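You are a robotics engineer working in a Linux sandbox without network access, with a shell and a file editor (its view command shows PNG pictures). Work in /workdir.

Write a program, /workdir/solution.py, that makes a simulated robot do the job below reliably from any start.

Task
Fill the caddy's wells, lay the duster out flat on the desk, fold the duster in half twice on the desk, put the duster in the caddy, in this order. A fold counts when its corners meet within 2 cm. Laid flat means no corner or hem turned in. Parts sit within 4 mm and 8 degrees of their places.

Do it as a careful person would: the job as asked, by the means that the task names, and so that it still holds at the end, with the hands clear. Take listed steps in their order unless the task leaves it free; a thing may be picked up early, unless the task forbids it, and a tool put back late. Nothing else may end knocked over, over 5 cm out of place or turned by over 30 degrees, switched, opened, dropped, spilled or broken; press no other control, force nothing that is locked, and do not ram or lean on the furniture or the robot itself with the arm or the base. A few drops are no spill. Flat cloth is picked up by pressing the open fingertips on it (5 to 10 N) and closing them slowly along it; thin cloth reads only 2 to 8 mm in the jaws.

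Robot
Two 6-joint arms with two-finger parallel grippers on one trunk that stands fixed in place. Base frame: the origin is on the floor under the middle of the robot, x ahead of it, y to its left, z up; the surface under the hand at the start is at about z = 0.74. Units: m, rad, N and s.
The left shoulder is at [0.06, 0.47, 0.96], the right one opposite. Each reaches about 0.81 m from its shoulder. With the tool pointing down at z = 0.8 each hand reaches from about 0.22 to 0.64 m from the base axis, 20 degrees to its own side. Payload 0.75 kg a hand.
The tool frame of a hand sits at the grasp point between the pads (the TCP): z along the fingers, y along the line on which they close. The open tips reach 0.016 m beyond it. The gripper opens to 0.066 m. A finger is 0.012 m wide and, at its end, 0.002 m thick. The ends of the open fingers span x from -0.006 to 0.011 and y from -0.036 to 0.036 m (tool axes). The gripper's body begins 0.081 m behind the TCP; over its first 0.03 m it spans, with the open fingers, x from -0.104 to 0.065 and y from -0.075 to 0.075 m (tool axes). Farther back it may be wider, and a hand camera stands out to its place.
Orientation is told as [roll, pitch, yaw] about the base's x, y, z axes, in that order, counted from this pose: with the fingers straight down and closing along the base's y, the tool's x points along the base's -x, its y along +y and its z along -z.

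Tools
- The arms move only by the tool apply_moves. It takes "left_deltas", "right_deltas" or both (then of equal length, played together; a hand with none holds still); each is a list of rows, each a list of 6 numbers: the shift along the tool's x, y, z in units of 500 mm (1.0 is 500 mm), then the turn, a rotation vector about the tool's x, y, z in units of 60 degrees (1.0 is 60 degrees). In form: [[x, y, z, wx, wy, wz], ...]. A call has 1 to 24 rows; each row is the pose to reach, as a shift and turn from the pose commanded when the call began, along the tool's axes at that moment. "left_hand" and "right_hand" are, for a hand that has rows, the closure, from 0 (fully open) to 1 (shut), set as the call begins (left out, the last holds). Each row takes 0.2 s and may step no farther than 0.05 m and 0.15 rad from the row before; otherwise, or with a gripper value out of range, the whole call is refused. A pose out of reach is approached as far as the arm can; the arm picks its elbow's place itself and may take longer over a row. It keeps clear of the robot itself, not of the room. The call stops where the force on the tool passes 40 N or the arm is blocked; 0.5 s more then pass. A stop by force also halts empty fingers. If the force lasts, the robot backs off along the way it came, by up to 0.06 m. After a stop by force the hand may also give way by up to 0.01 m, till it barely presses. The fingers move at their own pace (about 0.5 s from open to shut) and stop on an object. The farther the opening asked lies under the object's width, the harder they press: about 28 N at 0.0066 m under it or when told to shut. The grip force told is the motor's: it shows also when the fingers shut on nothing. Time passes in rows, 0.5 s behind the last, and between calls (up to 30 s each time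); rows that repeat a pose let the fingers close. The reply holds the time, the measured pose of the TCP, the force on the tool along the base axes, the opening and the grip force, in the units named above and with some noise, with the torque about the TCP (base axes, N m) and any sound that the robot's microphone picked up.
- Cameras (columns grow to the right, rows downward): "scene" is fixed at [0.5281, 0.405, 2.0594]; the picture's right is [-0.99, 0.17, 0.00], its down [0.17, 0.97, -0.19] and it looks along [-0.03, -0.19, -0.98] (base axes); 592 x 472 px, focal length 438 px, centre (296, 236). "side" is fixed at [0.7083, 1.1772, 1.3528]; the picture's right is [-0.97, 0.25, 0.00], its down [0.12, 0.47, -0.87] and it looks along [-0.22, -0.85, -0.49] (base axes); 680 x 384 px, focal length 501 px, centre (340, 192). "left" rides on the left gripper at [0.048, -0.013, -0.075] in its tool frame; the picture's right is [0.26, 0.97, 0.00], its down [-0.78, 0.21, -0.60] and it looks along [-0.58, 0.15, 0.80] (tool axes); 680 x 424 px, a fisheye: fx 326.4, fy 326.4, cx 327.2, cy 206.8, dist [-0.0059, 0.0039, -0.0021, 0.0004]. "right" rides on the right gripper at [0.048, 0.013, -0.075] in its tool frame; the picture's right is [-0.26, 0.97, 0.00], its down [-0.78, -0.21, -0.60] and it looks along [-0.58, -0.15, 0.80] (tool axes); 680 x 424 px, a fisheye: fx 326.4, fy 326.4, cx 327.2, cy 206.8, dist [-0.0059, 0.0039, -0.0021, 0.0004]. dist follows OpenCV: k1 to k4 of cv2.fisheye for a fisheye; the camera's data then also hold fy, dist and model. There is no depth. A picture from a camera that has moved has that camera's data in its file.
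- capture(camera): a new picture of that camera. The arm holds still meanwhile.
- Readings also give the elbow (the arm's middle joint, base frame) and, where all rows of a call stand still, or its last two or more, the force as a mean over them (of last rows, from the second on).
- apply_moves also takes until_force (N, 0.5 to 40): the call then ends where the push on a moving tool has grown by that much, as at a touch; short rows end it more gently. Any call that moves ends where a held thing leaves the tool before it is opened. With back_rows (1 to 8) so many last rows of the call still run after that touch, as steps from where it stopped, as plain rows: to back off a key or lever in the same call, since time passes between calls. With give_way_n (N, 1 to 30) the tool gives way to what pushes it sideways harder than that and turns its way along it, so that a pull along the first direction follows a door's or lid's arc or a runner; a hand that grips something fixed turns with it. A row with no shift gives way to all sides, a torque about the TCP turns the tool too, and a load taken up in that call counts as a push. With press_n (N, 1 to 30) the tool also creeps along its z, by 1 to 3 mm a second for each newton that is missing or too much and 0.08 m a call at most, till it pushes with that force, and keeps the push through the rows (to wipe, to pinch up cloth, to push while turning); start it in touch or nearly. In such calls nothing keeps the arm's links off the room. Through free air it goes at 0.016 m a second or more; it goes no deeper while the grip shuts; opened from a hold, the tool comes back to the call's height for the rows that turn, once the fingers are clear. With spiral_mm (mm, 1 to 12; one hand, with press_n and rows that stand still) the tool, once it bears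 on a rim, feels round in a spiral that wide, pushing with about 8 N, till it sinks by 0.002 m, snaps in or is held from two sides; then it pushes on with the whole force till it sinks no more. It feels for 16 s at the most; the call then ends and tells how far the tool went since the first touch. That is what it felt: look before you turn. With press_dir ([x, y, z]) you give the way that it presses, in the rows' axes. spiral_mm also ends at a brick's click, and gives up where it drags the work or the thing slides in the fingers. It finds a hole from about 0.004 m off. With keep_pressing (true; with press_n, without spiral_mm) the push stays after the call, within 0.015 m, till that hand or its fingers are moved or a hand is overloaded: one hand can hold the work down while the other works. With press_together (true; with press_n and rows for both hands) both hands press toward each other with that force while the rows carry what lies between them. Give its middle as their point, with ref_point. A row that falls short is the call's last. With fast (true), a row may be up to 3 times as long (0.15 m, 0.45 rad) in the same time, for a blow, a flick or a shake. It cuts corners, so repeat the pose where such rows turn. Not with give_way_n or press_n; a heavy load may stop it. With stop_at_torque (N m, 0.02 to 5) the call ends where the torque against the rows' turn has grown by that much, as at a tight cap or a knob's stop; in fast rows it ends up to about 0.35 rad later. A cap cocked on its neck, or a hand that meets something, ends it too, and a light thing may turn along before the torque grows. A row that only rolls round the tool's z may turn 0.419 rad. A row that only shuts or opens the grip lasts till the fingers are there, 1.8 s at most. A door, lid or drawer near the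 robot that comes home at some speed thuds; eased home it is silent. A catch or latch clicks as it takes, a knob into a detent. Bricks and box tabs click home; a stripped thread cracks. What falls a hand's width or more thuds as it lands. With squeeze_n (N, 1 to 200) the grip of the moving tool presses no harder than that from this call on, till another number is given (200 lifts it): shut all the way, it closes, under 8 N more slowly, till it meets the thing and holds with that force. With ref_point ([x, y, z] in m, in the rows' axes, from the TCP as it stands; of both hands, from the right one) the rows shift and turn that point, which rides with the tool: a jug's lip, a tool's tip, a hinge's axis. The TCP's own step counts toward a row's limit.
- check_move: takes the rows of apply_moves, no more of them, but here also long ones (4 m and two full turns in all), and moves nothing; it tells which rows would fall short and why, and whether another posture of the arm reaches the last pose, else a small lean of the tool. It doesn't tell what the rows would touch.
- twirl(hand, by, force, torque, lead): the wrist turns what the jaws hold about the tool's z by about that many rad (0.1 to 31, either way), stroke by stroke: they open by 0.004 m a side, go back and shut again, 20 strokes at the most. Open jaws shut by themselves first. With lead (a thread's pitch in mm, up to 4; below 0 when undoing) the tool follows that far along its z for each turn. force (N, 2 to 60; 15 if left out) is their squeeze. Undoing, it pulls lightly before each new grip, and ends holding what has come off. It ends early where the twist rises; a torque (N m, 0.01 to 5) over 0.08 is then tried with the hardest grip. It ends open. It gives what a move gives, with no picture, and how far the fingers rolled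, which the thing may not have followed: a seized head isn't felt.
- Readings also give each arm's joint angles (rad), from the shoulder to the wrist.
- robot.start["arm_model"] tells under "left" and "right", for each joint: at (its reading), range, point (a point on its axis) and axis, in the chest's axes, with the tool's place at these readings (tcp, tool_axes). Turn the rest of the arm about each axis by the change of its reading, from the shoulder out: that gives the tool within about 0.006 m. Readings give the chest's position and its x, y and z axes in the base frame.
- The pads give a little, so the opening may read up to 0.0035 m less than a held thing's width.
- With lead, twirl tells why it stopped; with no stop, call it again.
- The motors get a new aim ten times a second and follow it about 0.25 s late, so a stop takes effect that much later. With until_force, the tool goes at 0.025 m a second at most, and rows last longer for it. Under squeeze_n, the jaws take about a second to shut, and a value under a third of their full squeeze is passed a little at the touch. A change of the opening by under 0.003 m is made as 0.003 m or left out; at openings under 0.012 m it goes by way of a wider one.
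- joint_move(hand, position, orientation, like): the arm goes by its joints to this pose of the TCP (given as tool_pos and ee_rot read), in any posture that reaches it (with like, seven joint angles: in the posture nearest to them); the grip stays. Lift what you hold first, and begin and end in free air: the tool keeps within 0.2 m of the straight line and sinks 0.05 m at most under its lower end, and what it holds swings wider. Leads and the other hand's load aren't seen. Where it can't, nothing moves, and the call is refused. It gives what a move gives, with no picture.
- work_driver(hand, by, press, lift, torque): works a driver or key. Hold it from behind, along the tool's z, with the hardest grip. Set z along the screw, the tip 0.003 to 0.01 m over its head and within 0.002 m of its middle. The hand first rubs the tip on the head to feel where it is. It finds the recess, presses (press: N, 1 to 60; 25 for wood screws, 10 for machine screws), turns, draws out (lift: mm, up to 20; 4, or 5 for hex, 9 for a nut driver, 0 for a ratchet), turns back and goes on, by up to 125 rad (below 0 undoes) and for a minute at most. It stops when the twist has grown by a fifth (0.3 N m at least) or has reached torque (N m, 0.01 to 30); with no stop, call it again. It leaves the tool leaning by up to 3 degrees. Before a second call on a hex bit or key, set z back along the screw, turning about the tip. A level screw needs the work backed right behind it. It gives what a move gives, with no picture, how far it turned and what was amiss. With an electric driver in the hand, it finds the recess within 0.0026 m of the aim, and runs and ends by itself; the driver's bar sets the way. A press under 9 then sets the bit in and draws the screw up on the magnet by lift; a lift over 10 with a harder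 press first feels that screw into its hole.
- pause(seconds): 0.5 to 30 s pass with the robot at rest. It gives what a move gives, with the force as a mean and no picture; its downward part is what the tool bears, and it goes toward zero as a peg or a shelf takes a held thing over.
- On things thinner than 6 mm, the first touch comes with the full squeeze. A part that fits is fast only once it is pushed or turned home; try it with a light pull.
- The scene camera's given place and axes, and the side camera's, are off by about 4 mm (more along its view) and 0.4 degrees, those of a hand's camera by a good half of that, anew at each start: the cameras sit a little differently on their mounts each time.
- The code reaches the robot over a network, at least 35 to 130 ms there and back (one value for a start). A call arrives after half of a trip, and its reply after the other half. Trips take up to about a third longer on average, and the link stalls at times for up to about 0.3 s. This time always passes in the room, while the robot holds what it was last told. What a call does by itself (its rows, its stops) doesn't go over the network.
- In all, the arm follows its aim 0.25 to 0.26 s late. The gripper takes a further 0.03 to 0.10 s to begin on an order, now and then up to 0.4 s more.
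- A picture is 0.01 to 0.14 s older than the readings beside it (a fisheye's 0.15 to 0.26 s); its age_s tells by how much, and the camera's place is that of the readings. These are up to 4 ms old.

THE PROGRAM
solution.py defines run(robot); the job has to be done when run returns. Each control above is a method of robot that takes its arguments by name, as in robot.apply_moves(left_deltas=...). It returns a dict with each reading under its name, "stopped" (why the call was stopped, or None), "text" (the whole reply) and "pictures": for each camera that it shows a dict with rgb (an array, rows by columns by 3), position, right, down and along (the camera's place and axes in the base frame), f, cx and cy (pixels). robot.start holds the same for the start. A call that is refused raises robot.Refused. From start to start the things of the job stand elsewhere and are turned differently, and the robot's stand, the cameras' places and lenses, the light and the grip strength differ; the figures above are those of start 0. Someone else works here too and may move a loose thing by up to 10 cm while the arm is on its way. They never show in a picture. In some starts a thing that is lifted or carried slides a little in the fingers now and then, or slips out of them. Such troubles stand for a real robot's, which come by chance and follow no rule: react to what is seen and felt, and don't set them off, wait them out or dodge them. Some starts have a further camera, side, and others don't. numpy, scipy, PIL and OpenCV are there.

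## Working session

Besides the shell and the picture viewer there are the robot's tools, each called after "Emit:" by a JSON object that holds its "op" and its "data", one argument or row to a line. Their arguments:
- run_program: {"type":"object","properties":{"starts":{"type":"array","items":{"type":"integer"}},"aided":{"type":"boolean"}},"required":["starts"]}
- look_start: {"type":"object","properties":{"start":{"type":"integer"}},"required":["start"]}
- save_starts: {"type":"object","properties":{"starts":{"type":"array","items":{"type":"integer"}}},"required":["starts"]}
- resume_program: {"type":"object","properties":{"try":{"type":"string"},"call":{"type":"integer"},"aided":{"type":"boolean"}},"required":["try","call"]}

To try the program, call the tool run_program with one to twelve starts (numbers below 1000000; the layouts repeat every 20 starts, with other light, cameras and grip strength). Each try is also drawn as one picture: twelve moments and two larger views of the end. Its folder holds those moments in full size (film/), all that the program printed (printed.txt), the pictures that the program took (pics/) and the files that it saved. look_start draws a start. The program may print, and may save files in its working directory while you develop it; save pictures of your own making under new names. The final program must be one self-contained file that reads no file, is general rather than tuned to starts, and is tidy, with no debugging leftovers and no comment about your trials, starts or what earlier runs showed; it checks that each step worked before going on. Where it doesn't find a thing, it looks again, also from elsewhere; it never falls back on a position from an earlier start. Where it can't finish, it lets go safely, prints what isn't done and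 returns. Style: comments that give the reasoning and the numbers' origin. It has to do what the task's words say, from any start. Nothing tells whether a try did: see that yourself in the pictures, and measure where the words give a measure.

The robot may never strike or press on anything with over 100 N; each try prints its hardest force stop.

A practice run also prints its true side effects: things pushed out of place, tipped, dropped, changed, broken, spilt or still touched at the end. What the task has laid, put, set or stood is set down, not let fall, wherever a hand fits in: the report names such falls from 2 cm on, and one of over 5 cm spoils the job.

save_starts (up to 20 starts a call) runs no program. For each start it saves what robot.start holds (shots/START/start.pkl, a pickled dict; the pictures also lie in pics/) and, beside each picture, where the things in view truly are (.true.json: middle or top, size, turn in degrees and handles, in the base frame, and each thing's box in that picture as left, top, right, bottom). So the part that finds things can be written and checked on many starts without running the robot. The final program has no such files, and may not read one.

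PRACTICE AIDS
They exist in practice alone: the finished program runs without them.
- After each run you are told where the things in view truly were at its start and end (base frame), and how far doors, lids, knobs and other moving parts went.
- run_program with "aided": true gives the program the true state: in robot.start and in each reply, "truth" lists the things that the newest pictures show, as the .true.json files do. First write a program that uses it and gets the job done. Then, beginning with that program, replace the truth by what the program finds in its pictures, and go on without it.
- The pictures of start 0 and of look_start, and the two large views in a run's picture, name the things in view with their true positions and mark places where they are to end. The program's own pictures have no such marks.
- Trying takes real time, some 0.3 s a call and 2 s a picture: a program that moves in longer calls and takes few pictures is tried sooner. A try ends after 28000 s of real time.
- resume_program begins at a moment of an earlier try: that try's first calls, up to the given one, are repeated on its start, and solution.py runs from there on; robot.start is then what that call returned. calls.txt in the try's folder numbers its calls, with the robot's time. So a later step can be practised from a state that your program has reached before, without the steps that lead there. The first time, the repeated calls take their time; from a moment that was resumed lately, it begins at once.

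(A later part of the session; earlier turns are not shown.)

```bash
cd /workdir; cat src/60_caddy.py src/65_fill.py
```

```text
# ---------------------------------------------------------------------------------------------
# Shifting the caddy. Its wells may lie beyond the arms' reach, and it may stand where the hands
# need room for the duster. It is slid by a wall of its tray, and put back in the end.
# ---------------------------------------------------------------------------------------------
WALL_GRIPS = ([(x, -0.1363, 0.0) for x in (-0.07, 0, 0.07)]         # x, y and the wall's heading
              + [(x, y, np.pi / 2) for x in (-0.1233, 0.1233) for y in (-0.09, -0.04, 0.005)])
WALL_OPENING = 0.032
RUN_UP = 0.265                              # from the folded duster's middle to the tray's
EASY_REACH = 0.6                            # from the shoulder, with the fingers straight down


def spots_of(places, points):
    """Where points of the caddy are when it stands at each of these (x, y, yaw)."""
    spots = np.exp(1j * places[:, 2:]) * (np.asarray(points) @ [1, 1j])
    return np.stack([spots.real, spots.imag], -1) + places[:, None, :2]


def room_at(places, points):
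    """How far the nearest of these points is from the caddy at each of these places."""
    local = ((points @ [1, 1j]) - (places[:, :2] @ [1, 1j])[:, None]) * np.exp(-1j * places[:, 2:])
    out = np.abs(np.stack([local.real, local.imag], -1)) - CADDY_SIZE[:2] / 2
    return (norm(np.maximum(out, 0)) + np.minimum(out.max(-1), 0)).min(1)


def tray_lines(places):
    """The tray's middle, and the way along its length that leads to the right."""
    ways = toward(places[:, 2]).T
    return spots_of(places, [TRAY_MIDDLE])[:, 0], ways * np.where(ways[:, 1:] < 0, 1, -1)


class Porter(Worker):
    @property
    def flat_y(self):
        """The duster is laid out where both hands reach it, with room for the caddy on its right."""
        return np.clip(self.survey.desk[1] - DESK_SIZE[1] / 2 + 0.46, 0.125, 0.17)

    @property
    def near_x(self):
        """The flat duster's near hem, with room before it for a finger on the desk, and for a hand."""
        return max(self.survey.desk[0] - DESK_SIZE[0] / 2 + 0.03, 0.305)

    def caddy_goal(self, cost_of):
        """The best place that the caddy can be slid to without touching anything (or None).

        A cost of 1 is worth 0.1 m or 45 degrees of sliding, and so is sliding it at all.
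        """
        now, desk = self.survey.caddy, self.survey.desk
        moves = lattice((-20, -20, -18), (20, 20, 18), 1) * [0.02, 0.02, np.pi / 18]
        corners = spots_of(now + moves, rectangle((0, 0), CADDY_SIZE[:2])) - desk[:2]
        # It may jut out a little over the desk's right end; the wall behind it mustn't touch.
        fits = ((corners > -DESK_SIZE / 2 - [0, 0.07]) & (corners < DESK_SIZE / 2 - 0.01)).all((1, 2))
        fits &= corners[..., 0].min(1) + desk[0] > STAND_FRONT + 0.03
        fits &= self.holdable(now + moves, [self.right], EASY_REACH - 0.015)
        cost = cost_of(now + moves) + np.where(
            moves.any(1), np.where(fits, 1, np.inf) + norm(moves[:, :2]) / 0.1 + np.abs(moves[:, 2]) / 0.8, 0)
        order = np.argsort(cost)[:min(4000, np.isfinite(cost).sum())]
        points = [thing.filling(thing.pose)[:, :2] for thing in self.others() if not thing.in_well]
        points = np.vstack(points + [self.cloth.points[::10] if self.cloth.found else np.zeros((1, 2))])
        points = np.unique(np.round(points / 0.008), axis=0) * 0.008
        if not len(order):
            return None
        # It strays by up to 2 cm from its way, so nothing may come nearer than it is or than that.
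        ways = [now + part * moves[order] for part in np.linspace(0, 1, 13)]
        room = np.min([np.where(self.holdable(places, self.body.arms, EASY_REACH + 0.04 * (k < 5)),
                                room_at(places, points), -1) for k, places in enumerate(ways)], 0)
        room[~moves[order].any(1)] = 1
        cost = cost[order] + np.where(room < min(0.02, room_at(now[None], points)[0] - 0.002), np.inf,
                                      np.maximum(0.045 - room, 0) / 0.025)
        return now + moves[order[cost.argmin()]] if np.isfinite(cost.min()) else None

    @staticmethod
    def holdable(places, arms, reach):
        grips = spots_of(places, np.array(WALL_GRIPS)[:, :2])
        return np.min([norm(grips - arm.shoulder[:2]).min(1) for arm in arms], 0) < reach

    def hindrance(self, places):
        """The cost of having the caddy at these places while the hands work on the duster.

        The hands need room beside its right hem, and more where they lean over: at the far corner
        and at the end of the second fold. The filled wells stand higher than the tray. The folded
        duster is to be drawn into the tray along its length, from a place within reach.
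        """
        right = self.flat_y - DUSTER_SIDE / 2
        hem = lattice((0.28, right), (0.7, right + 0.2), 0.04)
        corner, fold = np.array([[0.56, right - 0.04]]), np.array([[0.43, right - 0.11]])
        wells = spots_of(places, [middle for middle, _ in WELLS.values()])
        tray, way = tray_lines(places)
        start, end = tray - RUN_UP * way, norm(tray + 0.06 * way - self.right.shoulder[:2])
        lacks = [(0.055 - room_at(places, hem)) / 0.006, (0.08 - room_at(places, corner)) / 0.04,
                 (wells[..., 1].max(1) - right + 0.145) / 0.012, (0.16 - norm(wells - corner).min(1)) / 0.03,
                 np.minimum(np.maximum(0.04 - room_at(places, fold), 0.1 - norm(wells - fold).min(1)) / 0.03, 1),
                 (end - 0.52) / 0.03, (end - 0.57) / 0.01, (0.3 - end) / 0.02,
                 (start[:, 0] - 0.5) / 0.015, (self.near_x + 0.05 - start[:, 0]) / 0.01, (way[:, 1] + 0.6) / 0.03,
                 -desk_margin(self.survey.desk, wells.mean(1)) / 0.005]     # it might tip off the desk
        return np.maximum(lacks, 0).sum(0)

    def make_room(self):
        """Shift the caddy if that pays. Tells whether it did."""
        now = self.survey.caddy
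        goal = self.caddy_goal(self.hindrance) if self.hindrance(now[None])[0] > 1.5 else None
        if goal is None or np.all(goal == now):
            return False
        self.slide_caddy(goal)
        return True

    def wall_grip(self, places):
        """The arm and the grip (in the caddy's frame) that last longest along these places."""
        move, options = places[-1] - places[0], []
        twist = 0.7 * np.clip(move[2] / 0.3, -1, 1)
        things = [(thing.in_well, thing) for thing in self.others()]
        for arm, (x, y, along), flip, lean in itertools.product(
                self.body.arms, WALL_GRIPS, (0, np.pi), (0, 0.25, -0.25, 0.5, -0.5)):
            grip = pose([x, y, CADDY_SIZE[2] - 0.003], tool_axes(along + flip, lean))
            first = on_desk(places[0]) @ grip
            if not arm.reaches(shifted(first, UP * 0.05), first):
                continue
            count, last = 0, first
            for place in places:
                hands = [twisted(on_desk(place) @ grip, twist * part) for part in (0, 1)]
                back = on_desk(self.survey.caddy) @ inverse(on_desk(place))     # for what rides along
                points = hand_points(WALL_OPENING)
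                if not arm.reaches(last, *hands) or clearance(points, hands, [STAND]) < 0.01 or any(
                        clearance(points, [back @ hand if rides else hand for hand in hands], [thing]) < 0.008
                        for rides, thing in things):
                    break
                count, last = count + 1, hands[0]
            # The grip is little more than a pivot: it does best in line with the way, and pulling.
            lever = about_z(places[0][2])[:2, :2] @ [x, y]
            strain = abs(lever @ left_of(move)) * 30 - lever @ move[:2] * 10
            options.append((-count + abs(lean) + strain + 0.3 * (lean < 0), count, arm, grip))
        options = [option for option in options if option[1] > 1]
        return min(options, key=lambda option: option[0])[1:] if options else None

    def route(self, goal):
        """The places on the way to a goal. If the hands can't pass the caddy on along the straight
        way, and nothing is left on the desk, the way is bowed toward the robot."""
        now = self.survey.caddy
        move = goal - now
        clear = all(thing.in_well for thing in self.things) and self.lies_in_tray()
        for bow in (0, 0.04, 0.08, 0.12, 0) if clear else (0,):
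            count = int(np.ceil(max((norm(move[:2]) + bow) / 0.03, abs(move[2]) / 0.17))) + 1
            places = rest = np.array([now + part * move - [bow * np.sin(np.pi * part), 0, 0]
                                      for part in np.linspace(0, 1, count)])
            while clear and len(rest) > 1 and (choice := self.wall_grip(rest)):
                rest = rest[choice[0] - 1:]
            if len(rest) == 1:
                break
        return places

    def lies_in_tray(self):
        """Whether the duster does."""
        if not self.cloth.found:
            return False
        spots = (self.cloth.points - self.survey.caddy[:2]) @ about_z(self.survey.caddy[2])[:2, :2]
        return np.all(np.abs(spots - TRAY_MIDDLE) < TRAY_SIZE / 2 + 0.004)

    def stroke(self, goal):
        """Slide the caddy toward a place as far as one grip allows."""
        now, places = self.survey.caddy, self.route(goal)
        choice = self.wall_grip(places)
        if choice is None:
            raise Trouble("no hand can take hold of the caddy")
        count, arm, grip = choice
        self.body.grip({arm: WALL_OPENING})
        self.travel(arm, shifted(on_desk(now) @ grip, UP * 0.05))
        if not self.see_caddy(arm, 0.004).fitted or norm(self.survey.caddy - now) > 0.06:
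            return
        self.body.settle({arm: shifted(on_desk(self.survey.caddy) @ grip, UP * 0.025)}, 0.002)
        self.body.go({arm: on_desk(self.survey.caddy) @ grip}, step=0.015, rest=1)
        if arm.pose[2, 3] < RIM_Z + 0.006:  # else a finger has come down on the wall
            self.body.grip({arm: 0}, rows=2, squeeze_n=200)
            self.drag_caddy(arm, grip, list(places[1:count]) + [places[count - 1]] * 3)
        self.body.grip({arm: WALL_OPENING})
        self.rise(arm, RIM_Z + 0.06)

    def drag_caddy(self, arm, grip, places):
        """The pads are narrow, so the caddy turns only once the hand is twisted well ahead of it."""
        twist, along = 0.0, unit(np.cross(UP, grip[:3, 1]))
        for place in places:
            hand = twisted(on_desk(place) @ grip, twist)
            if not arm.reaches(arm.pose, hand) or arm.width < 0.001:
                return
            stopped = self.body.go({arm: hand}, step=0.015, rest=1)
            # Guess its place from where the hand is, and let the scene camera correct that.
            yaw = place[2] - 0.3 * (place[2] - self.survey.caddy[2])
            self.survey.reset("caddy", np.r_[(arm.pose[:3, 3] - about_z(yaw) @ grip[:3, 3])[:2], yaw],
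                              [0.01, 0.01, 0.1])
            shot = self.survey.shoot()
            shot.hide(self.others())
            if not self.survey.fit(shot, 12) or (stopped and "force" in stopped):
                return
            slid = carry(inverse(on_desk(self.survey.caddy)), arm.pose[:3, 3]) - grip[:3, 3]
            miss = wrap(place[2] - self.survey.caddy[2])
            if norm(slid) > 0.025 or abs(miss) > 0.35 or (np.all(place == places[-1]) and abs(miss) < 0.035):
                return
            place_along = along * (slid @ along)
            grip, twist = shifted(grip, 0.7 * place_along), np.clip(twist + 1.2 * miss, -0.9, 0.9)

    def slide_caddy(self, goal, within=0.012):
        """The goal's yaw tells the way round. Tells whether the caddy got there."""
        turned_so_far = self.survey.caddy[2]
        for strokes in range(8):
            turned_so_far += wrap(self.survey.caddy[2] - turned_so_far)
            move = np.r_[goal[:2] - self.survey.caddy[:2], goal[2] - turned_so_far]
            there = norm(move[:2]) < within and abs(move[2]) < 6 * within
            if there or strokes == 7:
                return there
            self.stroke(self.survey.caddy + move)
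            self.overview()


def twisted(where, angle):
    return pose(where[:3, 3], about_z(angle) @ where[:3, :3])


# ---------------------------------------------------------------------------------------------
# Filling the wells. They leave only 1.2 mm of play and have no chamfer, so each thing is lined up
# in the picture of the hand that holds it.
# ---------------------------------------------------------------------------------------------
BEFORE = pose(-UP * 0.06)                   # the last look before a grasp is from here


class Filler(Porter):
    def examine(self, thing, point):
        """Look closely at a spot. If the thing is there, note how it stands or lies."""
        arm = min(self.body.arms, key=lambda arm: norm(point - arm.shoulder) + 0.25 * (arm is self.left))
        in_tray = np.all(np.abs(carry(inverse(on_desk(self.survey.caddy)), point)[:2]) < CADDY_SIZE[:2] / 2)
        thing.pose = None
        for back, yaw in ((0.07, 0.0), (0.0, 0.8)):
            shot = self.look(arm, np.r_[point[:2], RIM_Z], back, 0.23, yaw, 12, in_tray)
            if norm(point[:2] - self.well(thing)[:2, 3]) < 0.03 and self.seated(thing, shot):
                return True
            where, share = thing.search(shot, point, DESK_Z + CADDY_FLOOR * in_tray)
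            if share > 0.68:
                thing.pose, thing.at_rest = where, True
            if share > 0.68 or share < 0.3:
                break
        return thing.pose is not None

    def take_stock(self):
        """See where everything is, and look closely at what isn't where it was."""
        shot = self.overview()
        for thing in self.things:
            if thing.in_well:
                continue
            spots = thing.spots(shot, self.survey.desk)
            if thing.pose is not None:
                last = carry(thing.pose, thing.parts[0][1].mean(0))
                if any(norm((spot - last)[:2]) < 0.025 for spot in spots[:2]) and thing.at_rest:
                    continue
                spots.insert(1, last)
            if not any(self.examine(thing, spot) for spot in spots) and not self.hunt(thing):
                raise Trouble(f"the {thing.name} isn't to be seen")

    def hunt(self, thing):
        """Search the desk with the hands' cameras."""
        for arm, x, y in ((self.right, 0.4, -0.4), (self.right, 0.4, -0.1), (self.right, 0.65, -0.25),
                          (self.left, 0.45, 0.15), (self.left, 0.5, 0.45)):
            shot = self.look(arm, np.array([x, y, DESK_Z]), 0.08, 0.42, 0.0)
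            if any(self.examine(thing, spot) for spot in thing.spots(shot, self.survey.desk)[:2]):
                return True
            self.park(self.left, self.right)
        return False

    def grasps(self, thing, arm, leans):
        """(cost, grasp in the thing's frame, width there) of all that this arm can do now."""
        solids, found = self.obstacles(thing), []
        for yaw in np.arange(0, 2 * np.pi, np.pi / 12 if thing.is_round else np.pi / 2):
            width = 2 * thing.parts[-1][1][:, 0].max() if thing.is_round else abs(
                left_of(toward(yaw))) @ thing.size[:2]
            points = hand_points(min(width + 0.026, FULL_OPENING))
            for lean, back in itertools.product(leans, (0, 0.008)):
                grasp = pose(UP * thing.hold, tool_axes(yaw, lean)) @ pose(-UP * back)
                hand = thing.pose @ grasp
                way = [shifted(hand @ BEFORE, UP * 0.03), hand @ BEFORE, between(hand @ BEFORE, hand, 0.5),
                       hand, shifted(hand, UP * 0.03), shifted(hand, UP * 0.06)]
                if hand[2, 2] > -0.45 or abs(hand[2, 1]) > 0.3 or not arm.reaches(*way):
                    continue
                room = min(clearance(points, way, solids), clearance(HAND_BODY, way, [thing, DESK]),
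                           clearance(points, [hand], [DESK]) + 0.005)
                if room > 0.005:
                    found.append((self.strain(arm, hand, room) + 0.5 * abs(lean) + 30 * back
                                  + 10 * width, grasp, width))
        return sorted(found, key=lambda entry: entry[0])

    @staticmethod
    def strain(arm, hand, room):
        """A pose costs the more, the tighter the room, the straighter the elbow and the farther the
        wrist is rolled."""
        joints = arm.solve(hand)
        return max(0.02 - room, 0) * 40 + max(0.75 - joints[2], 0) + 0.05 * joints[5] ** 2

    def way_between(self, arm, thing, grasp, hand, goal, least=0.01):
        """The lowest clear way for a held thing: if it slips out, it doesn't fall far."""
        points = np.vstack([hand_points(0.04), thing.filling(inverse(grasp))])
        for z in (RIM_Z + 0.018, 0.84, 0.88):
            ends = [arm.over(end, z + end[2, 3] - thing.filling(end @ inverse(grasp))[:, 2].min())
                    for end in (hand, goal)]
            if ends[0] is None or ends[1] is None:
                return None
            way = arm.arc(*ends, step=0.025)
            if clearance(points, way, self.obstacles(thing) + [DESK]) > least:
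                return line(hand, ends[0], 0.015) + way + line(ends[1], goal, 0.02)
        return None

    def plan_move(self, thing, goals, leans):
        """The cheapest (arm, grasp, width, goal) that takes a thing to one of the (cost, pose)."""
        solids, plans = self.obstacles(thing), []
        for arm in self.body.arms:
            near = [(cost, goal) for cost, goal in goals if norm((goal[:3, 3] - arm.shoulder)[:2]) < 0.76]
            for cost, grasp, width in self.grasps(thing, arm, leans)[:40] if near else []:
                if plans and cost > min(plan[0] for plan in plans) + 0.2:
                    break
                for extra, goal in near:
                    way = [shifted(goal @ grasp, UP * z) for z in (0.05, 0.025, 0)]
                    if arm.reaches(*way):
                        room = min(clearance(hand_points(width + 0.012), way, solids) + 0.006,
                                   clearance(HAND_BODY, way, solids + [DESK]))
                        if room > 0.005:
                            plans.append((cost + extra + self.strain(arm, way[-1], room), arm, grasp, width, goal))
        for _, arm, grasp, width, goal in sorted(plans, key=lambda plan: plan[0])[:30]:
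            if self.way_between(arm, thing, grasp, thing.pose @ grasp, shifted(goal @ grasp, UP * 0.05)):
                return arm, grasp, width, goal
        return None

    def plan_to_well(self, thing, leans):
        yaws = np.arange(0, 2 * np.pi, np.pi / 12 if thing.is_round else np.pi)
        return self.plan_move(thing, [(0, twisted(self.well(thing), yaw)) for yaw in yaws], leans)

    def plan_to_desk(self, thing):
        """To a free spot in easy reach of the right hand, clear of where the caddy may turn."""
        desk = self.survey.desk
        spots = lattice((0.29, -0.6, DESK_Z), (0.56, 0.06, DESK_Z), 0.03)
        room = np.min([solid.distance(spots + UP * 0.02) for solid in self.others(thing)]
                      + [norm(spots[:, :2] - self.survey.caddy[:2]) - 0.21,
                         (DESK_SIZE / 2 - np.abs(spots[:, :2] - desk[:2])).min(1) + 0.02]
                      + [norm(spots[:, None, :2] - self.cloth.points).min(1)] * self.cloth.found, 0)
        out = norm((spots - self.right.shoulder)[:, :2])
        costs = 3 * norm(spots - thing.pose[:3, 3]) + 30 * np.maximum(0.09 - room, 0)
        costs[(room < 0.055) | (out < 0.3) | (out > EASY_REACH - 0.02)] = np.inf
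        best = [k for k in np.argsort(costs) if np.isfinite(costs[k])]
        return self.plan_move(thing, [(costs[k], pose(spots[k], about_z(yaw))) for k in best[:6] + best[6::5]
                                      for yaw in np.arange(0, 2 * np.pi, np.pi / 4)],
                              np.arange(-1.2, 1.3, 0.15))

    def pick(self, arm, thing, grasp, width):
        """Tells whether the thing is in the fingers."""
        self.body.grip({arm: min(width + 0.026, FULL_OPENING)})
        self.travel(arm, thing.pose @ grasp @ BEFORE)
        for before in (True, False):
            shot = self.survey.shoot(arm)
            shot.hide(self.others(thing))
            where, share = thing.fit_resting(shot, thing.pose, 30 if before else 12)
            moved = gap(where, thing.pose)[0]
            if share < 0.55 or not arm.reaches(where @ grasp):
                thing.pose = None
                return False
            # The play in the gears shifts camera and fingers alike, so aim by the picture.
            thing.pose, aim = where, arm.pose @ inverse(self.survey.hand(shot)) @ where @ grasp
            if before and moved > 0.004:
                self.body.go({arm: aim @ BEFORE})
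            self.body.settle({arm: aim}, 0.0015, 2, step=0.02)
        self.body.grip({arm: 0}, rows=2, squeeze_n=200)
        if thing.name == "dry sponge":
            thing.squash = 1 + np.abs(grasp[:3, 1]).round() * (arm.width / width - 1)
        thing.held, thing.held_width, thing.at_rest = inverse(grasp), arm.width, False
        return arm.width > 0.3 * width

    def see_held(self, arm, thing, shot):
        """Where the held thing is. It may have slid or swung between the pads."""
        if arm.width < 0.5 * thing.held_width:
            return None
        shot.hide(self.others(thing))
        hand, best = self.survey.hand(shot), (None, 0.45)
        for slide, swing in [(0, 0)] + list(itertools.product((0, 0.008, 0.018), (0, 0.2, -0.2))):
            where, share = thing.fit(shot, hand @ nudge([0, 0, slide, 0, swing, 0]) @ thing.held, hand,
                                     (0.004, 0.002, 0.004, 0.015, 0.05, 0.02), 20, 0.18)
            best = max(best, (where, share), key=lambda fit: fit[1])
            if best[1] > 0.8:
                break
        if best[0] is not None:
            thing.pose, thing.held = best[0], inverse(hand) @ best[0]
        return best[0]

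    def bring(self, arm, thing, goal):
        """Carry the held thing to a pose. Tells whether it is still in the fingers."""
        grasp = inverse(thing.held)
        way = (self.way_between(arm, thing, grasp, arm.pose, goal @ grasp)
               or self.way_between(arm, thing, grasp, arm.pose, goal @ grasp, 0.0))
        stopped = self.body.follow({arm: way}, rest=1) if way else "no way"
        thing.pose = arm.pose @ thing.held
        return not stopped and arm.width > 0.5 * thing.held_width

    def aim_held(self, arm, thing, seen, goal, z):
        """The tool pose that stands the held thing upright over its goal, with its foot at z."""
        spin = heading((seen[:3, :3] @ goal[:3, :3].T)[:2, 0])
        goal = twisted(goal, spin if thing.is_round else np.pi * np.round(spin / np.pi))
        return shifted(goal, UP * (z - goal[2, 3])) @ inverse(seen) @ arm.pose

    def insert(self, arm, thing):
        """From just over its well, put the held thing in. Tells whether it went down all the way."""
        for attempt in range(4):
            for step in range(6):
                shot = self.see_caddy(arm, 0.001 if step else 0.003)
                seen = self.see_held(arm, thing, shot)
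                if seen is None or not shot.fitted:
                    return False
                aim = self.aim_held(arm, thing, seen, self.well(thing), RIM_Z + 0.005)
                miss = carry(aim @ inverse(arm.pose), carry(seen, block(thing.size * [0.7, 0.7, 0]))) - carry(
                    seen, block(thing.size * [0.7, 0.7, 0]))
                if not arm.reaches(aim) or norm(miss).max() > 0.04:
                    return False
                if norm(miss[:, :2]).max() < 0.0006 + 0.0002 * step and norm(miss).max() < 0.004:
                    break
                self.body.sink(arm, aim)
            down = shifted(aim, -UP * 0.016)
            self.body.follow({arm: line(aim, down, 0.004)}, rest=1)
            if arm.pose[2, 3] < down[2, 3] + 0.005:
                thing.in_well = True
                floor = self.aim_held(arm, thing, arm.pose @ thing.held, self.well(thing), DESK_Z + CADDY_FLOOR)
                floor = shifted(down, UP * (floor[2, 3] - down[2, 3] - 0.001))
                self.body.follow({arm: line(down, floor, 0.007)}, rest=1)
                seen = self.see_held(arm, thing, self.survey.shoot(arm))
                if seen is None or seen[2, 3] < DESK_Z + CADDY_FLOOR + 0.012:
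                    return True             # if it has left the fingers, it can only have gone down
                thing.in_well = False
            self.body.sink(arm, aim)
        return False

    def release(self, arm, thing, width):
        self.body.grip({arm: min(width + 0.012, FULL_OPENING)}, rows=2)
        thing.squash = np.ones(3)
        self.rise(arm, arm.pose[2, 3] + 0.06)

    def seated(self, thing, shot):
        """Note whether a hand's picture shows the thing down in its well."""
        shot.hide(self.others(thing))
        thing.in_well, well = True, self.well(thing)
        where, share = thing.fit(shot, well, shifted(well, UP * 0.02), (0.002, 0.002, 0.002, 0.02, 0.02, 0.03), 12)
        thing.in_well = share > 0.6 and gap(where, well)[0] < 0.012
        return thing.in_well

    def set_down(self, arm, thing, width, goal):
        """Stand the held thing on the desk."""
        if self.bring(arm, thing, shifted(goal, UP * 0.015)):
            seen = self.see_held(arm, thing, self.survey.shoot(arm))
            seen = thing.pose if seen is None else seen
            aim = self.aim_held(arm, thing, seen, twisted(goal, heading(seen[:2, 0]) - heading(goal[:2, 0])), DESK_Z)
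            self.body.go({arm: shifted(aim, UP * 0.006)}, step=0.01)
            self.body.go({arm: shifted(aim, -UP * 0.002)}, step=0.004, rest=1)
        thing.pose = arm.pose @ thing.held
        self.release(arm, thing, width)

    def move_thing(self, thing, plan, to_well):
        arm, grasp, width, goal = plan
        stood = thing.pose
        if not self.pick(arm, thing, grasp, width):
            self.release(arm, thing, FULL_OPENING)
        elif not to_well:
            self.set_down(arm, thing, width, goal)
        elif self.bring(arm, thing, shifted(goal, UP * 0.05)) and self.insert(arm, thing):
            self.release(arm, thing, width)
            self.seated(thing, self.see_caddy(arm, 0.002))
        elif arm.width > 0.5 * thing.held_width:
            self.set_down(arm, thing, width, stood)
        else:
            self.release(arm, thing, width)
            thing.pose = None

    def filling_place(self, limit):
        """Where the caddy should stand so that the right hand has no farther than limit to go."""
        def cost_of(places):
            wells = spots_of(places, [WELLS[thing.name][0] for thing in self.things if not thing.in_well])
            out = norm(wells - self.right.shoulder[:2]).max(1)
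            return (np.where(out > limit, np.inf, np.maximum(out - EASY_REACH, 0) / 0.04)
                    + np.minimum(self.hindrance(places), 2))
        return self.caddy_goal(cost_of)

    def next_move(self):
        """(thing, plan, whether it goes into its well), or None."""
        loose = [thing for thing in self.things if not thing.in_well]
        # The hand's camera sees the foot of what it holds only at leans from 0 to about 0.35.
        moves = [(thing, (0, 0.15, 0.3)) for thing in loose]
        # If nothing can go in from where it is, stand aside what hems the caddy in, lies or is far off.
        moves += [(thing, None) for thing in sorted(loose, key=self.off_caddy)
                  if self.off_caddy(thing) < 0.25 or thing.pose[2, 2] < 0.9
                  or norm((thing.pose[:3, 3] - self.right.shoulder)[:2]) > EASY_REACH]
        for thing, leans in moves + [(thing, (-0.15, 0.45, 0.6)) for thing in loose]:
            plan = self.plan_to_well(thing, leans) if leans else self.plan_to_desk(thing)
            if plan:
                return thing, plan, bool(leans)
        return None

    def off_caddy(self, thing):
        return norm(thing.pose[:2, 3] - self.survey.caddy[:2])

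    def fill_wells(self):
        limit, placed = EASY_REACH + 0.045, False
        for _ in range(20):
            self.take_stock()
            if all(thing.in_well for thing in self.things):
                return
            goal = None if placed else self.filling_place(limit)
            if goal is not None:
                placed = True
                if np.any(goal != self.survey.caddy):
                    self.slide_caddy(goal, 0.02)
                    continue
            move = self.next_move()
            if move:
                self.move_thing(*move)
            else:
                limit, placed = limit - 0.025, False
        raise Trouble("not all things could be put in their wells")
```

```bash
cd /workdir; cat src/70_pinch.py src/75_duster.py src/90_job.py
```

```text
# ---------------------------------------------------------------------------------------------
# Holding cloth. A hand's state is told as a key: its fingertips' x, y and height over the desk,
# its yaw, and the level rotation vector by which it is swung from hanging straight down.
# ---------------------------------------------------------------------------------------------
TIP = np.array([0.0025, 0, TIP_LENGTH])     # the middle of the fingers' ends, which are 17 mm long
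INSET = 0.015                               # a pinch's middle is this far from a corner
HOVER = pose(-UP * 0.07)                    # from here a hand's camera sees the hem sharply


def hand_at(key):
    axes = turn([*key[4:], 0]) @ tool_axes(key[3])
    return pose(key[:3] + UP * (DESK_Z + 0.0085 * abs(axes[2, 0])) - axes @ TIP, axes)


def key_of(hand):
    swing = unit(np.cross(hand[:3, 2], UP)) * np.arccos(np.clip(-hand[2, 2], -1, 1))
    tip = carry(hand, TIP) - UP * (DESK_Z + 0.0085 * abs(hand[2, 0]))
    return np.r_[tip, heading(-turn(-swing) @ hand[:3, 0]), swing[:2]]


class Pinch:
    """A way to set the open fingers on cloth. As they close, it buckles up between the pads."""

    def __init__(self, middle, inward, opening, step, mark):
        self.middle, self.inward, self.opening = middle, inward, opening
        self.inner, self.outer = (middle + side * inward * opening / 2 for side in (1, -1))
        self.roll = np.arcsin(step / opening)   # the inner finger stands higher by step
        self.mark = mark                    # where the hand's camera is to find the outline
        self.shift = np.zeros(2)            # from the scene camera's cloth to the hand camera's
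        self.arm = self.yaw = self.lean = None

    @classmethod
    def at_edge(cls, edge, inward, depth, layers=1, mark=None):
        """One finger bears on the cloth, so deep from its edge, and draws all layers against the
        other, which stands on the desk 11 mm beside it."""
        return cls(edge + inward * (depth - 0.011) / 2, inward, depth + 0.011, 0.001 + layers * 0.0028,
                   edge + 0.008 * inward if mark is None else mark)

    @classmethod
    def ridge(cls, middle, across, mark):
        """Both fingers bear on the cloth. At this opening they raise only the top layer."""
        return cls(middle, across, 0.042, 0, mark)

    def by(self, arm, yaw, lean):
        pinch = copy.copy(self)
        pinch.arm, pinch.yaw, pinch.lean = arm, yaw, lean
        return pinch

    def hand(self, height):
        axes = turn(np.r_[-left_of(self.inward), 0] * self.roll) @ tool_axes(self.yaw, self.lean)
        return hand_at(np.r_[self.middle + self.shift, height, key_of(pose((0, 0, 0), axes))[3:]])

    def in_reach(self):
        return self.arm.reaches(self.hand(0) @ HOVER, self.hand(0.02), self.hand(0), self.hand(-0.025))


class Pincher(Porter):
    doubted = None                          # where the duster lay when a hand's camera missed it

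    def plan_pinch(self, arm, ways, ahead=None):
        """The best (cost, Pinch) that this arm can make of the ways (cost, Pinch).
        With ahead, the hand has to face that way."""
        best, solids = (np.inf, None), self.obstacles()
        for (extra, way), side in itertools.product(ways, (-1, 1)):
            yaw = heading(way.inward) + side * np.pi / 2
            if (ahead is not None and toward(yaw) @ ahead <= 0) or desk_margin(self.survey.desk, way.outer) < 0.006:
                continue
            for lean in np.arange(0, 0.76, 0.05):
                pinch = way.by(arm, yaw, lean)
                if pinch.in_reach():
                    hands = [pinch.hand(0) @ HOVER, pinch.hand(0.02), pinch.hand(0)]
                    room = clearance(hand_points(pinch.opening), hands, solids)
                    cost = extra + lean + 0.1 * arm.solve(hands[2])[5] ** 2 + max(0.025 - room, 0) * 40
                    if room > 0.008 and cost < best[0]:
                        best = cost, pinch
                    if room > 0.025:
                        break
        return best

    def plan_corner(self, arm, tip, ahead=None, best_way=None):
        """A corner can be taken from any side between its two hems' normals."""
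        ways = []
        for angle in heading(tip.inward) + np.linspace(-np.pi / 4, np.pi / 4, 5):
            along = left_of(toward(angle))
            edge = tip.xy + along * (along @ tip.inward) * np.sqrt(2) * INSET
            cost = 0.5 * abs(wrap(angle - heading(tip.inward if best_way is None else best_way)))
            ways.append((cost, Pinch.at_edge(edge, toward(angle), 0.028)))
        return self.plan_pinch(arm, ways, ahead)

    def look_closely(self, arm, place, guess=(0, 0), reach=0.02, drawn=None):
        """How far the outline at a place is from where the scene camera saw it, as this hand has it."""
        shot = self.survey.shoot(arm)
        shot.hide(self.others())
        return shift_seen(shot, self.survey.desk, drawn or self.cloth.drawn, self.cloth.z, place, guess, reach)

    def take(self, *pinches):
        """Pinch the cloth. Tells whether each hand holds it; if not, none does."""
        self.body.grip({pinch.arm: pinch.opening for pinch in pinches})
        for pinch in pinches:
            self.travel(pinch.arm, pinch.hand(0) @ HOVER)
            shift = self.look_closely(pinch.arm, pinch.mark)
            if shift is None:
                # The duster may have been moved. If the scene camera denies that, it is believed.
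                before, self.doubted = self.doubted, self.cloth.middle
                if before is None or norm(before - self.doubted) > 0.004:
                    return False
            else:
                pinch.shift = shift
            for _ in range(4):
                pinch.lean += 0 if pinch.in_reach() else 0.04
            if not pinch.in_reach():
                return False
        self.body.settle({pinch.arm: pinch.hand(0.024) for pinch in pinches}, 0.003, 2)
        # An arm yields by about 4.5 mm/N at 1 m from its shoulder. With its friction, the 5 to
        # 10 N that are needed read as 11 N.
        soft = {p.arm: 0.0045 * norm(p.middle - p.arm.shoulder[:2]) ** 2 for p in pinches}
        for step in (0.008, 0.004):         # friction alone may stop a hand on its way down
            if not self.body.go({p.arm: p.hand(0.006 - 5 * soft[p.arm]) for p in pinches}, step=step, rest=1):
                break
        for _ in range(4):
            if any(abs(arm.force[2] - 11) > 2.5 for arm in soft):
                self.body.press({arm: np.clip((11 - arm.force[2]) * soft[arm], -0.006, 0.01) for arm in soft})
        for _ in range(3):                  # the robot may stop the fingers as they rub on the desk
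            if not self.body.grip({arm: 0 for arm in soft}, rows=3, squeeze_n=60) or max(
                    arm.width for arm in soft) < 0.015:
                break
            self.body.press({arm: np.clip((11 - arm.force[2]) * soft[arm], -0.006, 0.015) for arm in soft})
        if self.holding(soft):
            return True
        self.let_go(soft)
        return False

    @staticmethod
    def holding(arms):
        """One layer reads about 2.5 mm, shut empty fingers 0."""
        return all(0.0008 < arm.width < 0.025 for arm in arms)

    def cloth_ways(self, keys, starts, step):
        """The poses through keys for each arm, all reaching them together; a key may leave out the
        swing. Where an arm is too short, its hand swings outward."""
        tracks = {}
        for arm in keys:
            track = np.vstack([key_of(starts[arm])] + [np.r_[key, 0, 0][:6] for key in keys[arm]])
            out = np.array([heading(key[:2] - arm.shoulder[:2]) for key in track])
            track[:, 3] = out + wrap(track[:, 3] - out)
            track[1:, 3] = np.clip(track[1:, 3], out[1:] - 2.6, out[1:] + 2.6)
            tracks[arm] = track
        steps = np.abs(np.diff(list(tracks.values()), axis=1))
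        marks = np.r_[0, np.cumsum(np.maximum(norm(steps[..., :3]) / step, norm(steps[..., 3:]) / 0.12).max(0) + 1e-6)]
        rows, ways = np.linspace(0, marks[-1], int(marks[-1]) + 2)[1:], {}
        for arm, track in tracks.items():
            track = np.array([np.interp(rows, marks, column) for column in track.T]).T
            outward = np.array([[0, 0, 0, 0, *-left_of(unit(key[:2] - arm.shoulder[:2]))] for key in track])
            needs = [next((swing for swing in np.arange(0, 1.6, 0.04) if arm.reaches(hand_at(key + swing * out))), None)
                     for key, out in zip(track, outward)]
            if None in needs:
                return None
            needs = (np.array(needs) - 0.07 * np.abs(rows[:, None] - rows)).max(1)
            ways[arm] = [hand_at(key) for key in track + needs[:, None] * outward]
            if any(arm.solve(hand) is None for hand in ways[arm]):
                return None
        return ways

    def lead(self, keys, step=0.025, rest=1):
        """Take held cloth through keys. Tells whether it got there with the cloth still held."""
        ways = self.cloth_ways(keys, {arm: arm.pose for arm in keys}, step)
        for _ in range(3 if ways else 0):
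            stopped = self.body.follow(ways, rest=rest)
            if not stopped or "force" in stopped or not self.holding(keys):
                return not stopped and self.holding(keys)
            # The robot takes thin cloth that settles in the jaws for lost, and stops.
            row = np.argmin(sum(norm(np.array(way)[:, :3, 3] - arm.pose[:3, 3]) for arm, way in ways.items()))
            ways = {arm: way[row:] for arm, way in ways.items()}
        return False

    def let_go(self, arms, away=(0, 0), rise=0.04):
        """Open a little and rise, drawing away so that the pinched flap sinks outward."""
        self.body.grip({arm: min(arm.width + 0.026, FULL_OPENING) for arm in arms})
        keys = {arm: [key_of(arm.pose)[:4] + [*away, up, 0] for up in (rise, 0.09)] for arm in arms}
        self.body.follow(self.cloth_ways(keys, {arm: arm.pose for arm in arms}, 0.02)
                         or {arm: line(arm.pose, arm.over(arm.pose, 0.85)) for arm in arms})

    def give_up(self, arms):
        """Bring down what is still held, clear of the caddy, and let it go."""
        holders = [arm for arm in arms if self.holding([arm])]
        for arm in arms:
            if arm not in holders:
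                self.let_go([arm])
                self.park(arm)
        keys = {arm: key_of(arm.pose)[:4] for arm in holders}
        if any(key[2] > 0.03 or key[1] < self.flat_y - 0.2 for key in keys.values()):
            middle = np.mean([key[1] for key in keys.values()])
            for arm, (x, y, height, yaw) in keys.items():
                high = max(height, 0.3 * (y < self.flat_y - 0.2))
                y_end = self.flat_y + (y - middle if len(holders) > 1 else 0.1 * arm.side)
                keys[arm] = [[x, y, high, yaw], [0.53, y_end, high, yaw], [0.38, y_end, 0.012, yaw]]
            self.lead(keys)
        if holders:
            self.let_go(holders)


# ---------------------------------------------------------------------------------------------
# Spreading the duster
# ---------------------------------------------------------------------------------------------
def sides_of(corners):
    return norm(np.roll(corners, -1, 0) - corners)


class Spreader(Pincher):
    def __init__(self, robot):
        super().__init__(robot)
        self.pulled = []                    # the tips that were pulled, so as to try others next
        self.areas = []                     # what the duster covered before each move
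        self.slid = False                   # whether the last move only slid it
        self.turn_over = False              # whether the next lay is to turn it over

    def see_duster(self, layers=1):
        for _ in range(3):
            self.cloth = Outline(self.overview(), DESK_Z + layers * LAYER)
            if self.cloth.found:
                return
        raise Trouble("the duster isn't to be seen")

    def rectangle_seen(self, most_short=0.02):
        """The duster's corners, from near right on anticlockwise, if its outline has four clean ones."""
        corners, short = self.cloth.quadrangle()
        if corners is None or short.max() > most_short:
            return None
        return np.roll(corners, -np.argmin(corners.sum(1)), 0)

    def lies_flat(self, slack):
        """A flat duster shows its whole area and sides to within 1.5 % and 9 mm, and blur takes
        11 mm off its corners. A hem or a corner that is turned in takes off more."""
        corners = self.rectangle_seen(0.012)
        return (corners is not None and self.cloth.area > (0.985 - 0.004 * slack) * DUSTER_SIDE ** 2
                and np.abs(sides_of(corners) - DUSTER_SIDE).max() < 0.009 + 0.0017 * slack)

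    def slide(self, goal, layers):
        """Draw the duster's middle to a goal with a fingertip. Cloth clings to cloth more than to
        the desk, so all layers come along. A pull in line with the middle doesn't turn it."""
        by, points = goal - self.cloth.middle, self.cloth.points
        spot = points[np.argmax(unit(points - self.cloth.middle) @ by)] - 0.035 * unit(by)
        for arm in sorted(self.body.arms, key=lambda arm: norm(spot + by / 2 - arm.shoulder[:2])):
            yaw, low = heading(spot - arm.shoulder[:2]), layers * 0.002 - 0.0035
            keys = [[*spot, 0.06, yaw], [*spot, low, yaw], [*(spot + by), low, yaw], [*(spot + by), 0.06, yaw]]
            ways = self.cloth_ways({arm: keys}, {arm: hand_at(np.r_[keys[0], 0, 0])}, 0.01)
            if ways and clearance(hand_points(0), ways[arm], self.obstacles()) > 0.008:
                self.body.grip({arm: 0})
                self.travel(arm, ways[arm][0])
                self.body.follow(ways)
                return True
        return False

    def hems(self):
        """(doubt, tip, next tip) for the stretches of the outline that may be a hem from corner to corner."""
        found = []
        for a, b in itertools.permutations(self.cloth.tips, 2):
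            outward, inward = self.cloth.bulge(a, b)
            length = norm(b.xy - a.xy)
            if 0.22 < length < DUSTER_SIDE + 0.02 and outward < 0.035:
                found.append((a.flaw + b.flaw + max(0.3 - length, 0) / 0.05 + (outward + inward) / 0.025, a, b))
        return found

    def plan_lift(self, most_doubt):
        """(Pinches at the two ends of a hem, the hem's length between them, whether it is on the
        duster's far side), or None."""
        best = (np.inf, None)
        for doubt, *tips in self.hems():
            right, left = sorted(tips, key=lambda tip: tip.xy[1])
            if doubt < most_doubt and left.xy[1] - right.xy[1] > 0.1:
                across = left_of(unit(tips[1].xy - tips[0].xy))
                plans = [self.plan_corner(arm, tip, other.xy - tip.xy, across)
                         for arm, tip, other in ((self.right, right, left), (self.left, left, right))]
                cost = doubt + 0.5 * (plans[0][0] + plans[1][0])
                if cost < best[0]:
                    # The blurred tips lie about 3 mm inside the true corners.
                    held = [pinch.inner for _, pinch in plans]
                    insets = (held[0] - right.xy - held[1] + left.xy) @ unit(left.xy - right.xy)
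                    best = cost, ([pinch for _, pinch in plans], DUSTER_SIDE - insets - 0.006, across[0] < 0)
        return best[1]

    def lift_and_lay(self, pinches, span, is_far):
        """Hang the duster up by a hem, and draw it out as it comes down on the desk.

        A hem that was turned in keeps a curl. If the curl is toward the desk it rolls under again,
        so when a lay has failed the next one turns the duster over. If the hands hold such a hem
        (it reads as two layers) they lay it at the far side, and the other one comes in reach.
        """
        if not self.take(*pinches):
            return
        arms = self.body.arms
        doubled = max(arm.width for arm in arms) > 0.0046
        outward = doubled or is_far != self.turn_over
        turned = outward != is_far
        self.turn_over = not (outward or turned)

        def keys(*marks):
            return {arm: [[x, self.flat_y + arm.side * span / 2, height, -arm.side * np.pi / 2] for x, height in marks]
                    for arm in arms}

        # When turned over, the pinched flap rolls in unless the cloth is taut and is wiped outward.
        way, start = (1, 0.25) if outward else (-1, 0.66)
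        end = 0.585 if outward else 0.32 if turned else self.near_x + 2 * INSET
        lift = keys((0.46, 0.3), (start + 0.08 * way, 0.34), (start, 0.32))
        for arm in arms:
            lift[arm].insert(0, key_of(arm.pose)[:4] + [0, 0, 0.08, 0])
        if self.lead(lift, 0.035, rest=3) and self.lead(keys(
                (start + 0.06 * way, 0.265), (start + 0.21 * way, 0.12), (end - 0.04 * way, 0.035), (end, 0.01)), 0.03):
            self.let_go(arms, (0.028 * way, 0), 0.005) if turned else self.let_go(arms, (0.015 * way, 0))
        else:
            self.give_up(arms)

    def pull_corner(self, height):
        """Pull a tip away from the heap, which draws a hem straight. Lifted high by its top layer
        alone, the duster falls out of its folds. The best place to pull it to is where the right
        hand can take it."""
        goals = np.array([[self.near_x + 0.07, self.flat_y - 0.15], [0.42, 0.5], [0.62, 0.3]])
        options, high = [], height > 0.1
        for tip, (k, goal) in itertools.product(self.cloth.tips, enumerate(goals)):
            pull = min((goal - tip.xy) @ unit(tip.xy - self.cloth.middle), 0.25)
            again = sum(norm(tip.xy - before) < 0.03 for before in self.pulled)
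            if pull > 0.03 or high:
                options.append((0.6 * tip.flaw - 8 * pull + (k > 0) + 0.7 * again, tip, goal))
        for _, tip, goal in sorted(options, key=lambda option: option[0]):
            ridges = [(0, Pinch.ridge(tip.xy + 0.045 * tip.inward, across, tip.xy + 0.008 * tip.inward))
                      for across in (tip.inward, left_of(tip.inward))]
            _, pinch = min((self.plan_pinch(arm, ridges) if high else self.plan_corner(arm, tip)
                            for arm in self.body.arms if norm(goal - arm.shoulder[:2]) < 0.68),
                           key=lambda plan: plan[0])
            if pinch:
                self.pulled.append(tip.xy)
                if self.take(pinch):
                    x, y, _, yaw = key_of(pinch.arm.pose)[:4]
                    start = goal + 0.28 * unit([0.47, self.flat_y + 0.05] - goal) if high else np.array([x, y])
                    start -= max(norm(start - pinch.arm.shoulder[:2]) - 0.7, 0) * np.array([0, -pinch.arm.side])
                    end = yaw + wrap(heading(start - goal) - heading(tip.inward))
                    if self.lead({pinch.arm: [[x, y, min(height, 0.34), yaw], [*start, height, yaw],
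                                              [*goal, 0.03, end], [*goal, 0.008, end]]}):
                        self.let_go([pinch.arm], 0.015 * unit(goal - start))
                    else:
                        self.give_up([pinch.arm])
                return
        raise Trouble("no hand can take hold of the duster")

    def shake_out(self):
        self.areas.clear()
        self.turn_over = False
        self.pull_corner(0.4)

    def spread_more(self):
        """Make one move toward a flat duster."""
        share, short = self.cloth.area / DUSTER_SIDE ** 2, self.near_x - self.cloth.points[:, 0].min()
        if share > 0.78 and short > 0.02 and not self.slid:
            self.slid = self.slide(self.cloth.middle + [short, 0], 1)
            if self.slid:
                return
        self.slid = False
        self.areas.append(share)
        if len(self.areas) > 2 and share < min(self.areas[-3] + 0.04, 0.7):
            return self.shake_out()
        plan = self.plan_lift(4.2 + 0.4 * len(self.pulled))
        if plan:
            self.lift_and_lay(*plan)
        else:
            self.pull_corner(0.035)

    def spread(self, plan):
        """Lay the duster out flat, so that the next step can be planned; gives that plan. The
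        more often it has come close, the less is asked of it."""
        near_misses = 0
        self.pulled, self.areas = [], []
        for _ in range(25):
            self.see_duster()
            if self.make_room():
                continue
            steps = self.lies_flat(min(near_misses, 4)) and plan(self.rectangle_seen())
            if steps:
                return steps
            near_misses += self.lies_flat(7)
            self.spread_more()
        raise Trouble("the duster won't lie flat")


# ---------------------------------------------------------------------------------------------
# The job
# ---------------------------------------------------------------------------------------------
class Job(Filler, Folder):
    def put_caddy_back(self):
        self.overview()
        now, home = self.survey.caddy, self.home.copy()
        home[2] = now[2] + wrap(home[2] - now[2])
        if not self.slide_caddy(home, 0.015):
            raise Trouble("the caddy doesn't follow the hand")

    def let_go_safely(self):
        """Set down what a hand still holds."""
        self.give_up(self.body.arms)


def run(robot):
    job = Job(robot)
    steps = [("finding the desk and the caddy", job.calibrate), ("filling the wells", job.fill_wells),
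             ("spreading, folding and stowing the duster", job.do_duster)]
    try:
        while steps:
            steps[0][1]()
            steps.pop(0)
    except (Trouble, robot.Refused) as trouble:
        print(f"Not done: {'; '.join(name for name, _ in steps)} ({trouble}).")
    try:
        job.put_caddy_back()
    except (Trouble, robot.Refused) as trouble:
        print(f"Not done: putting the caddy back ({trouble}).")
    job.park(job.left, job.right)
```

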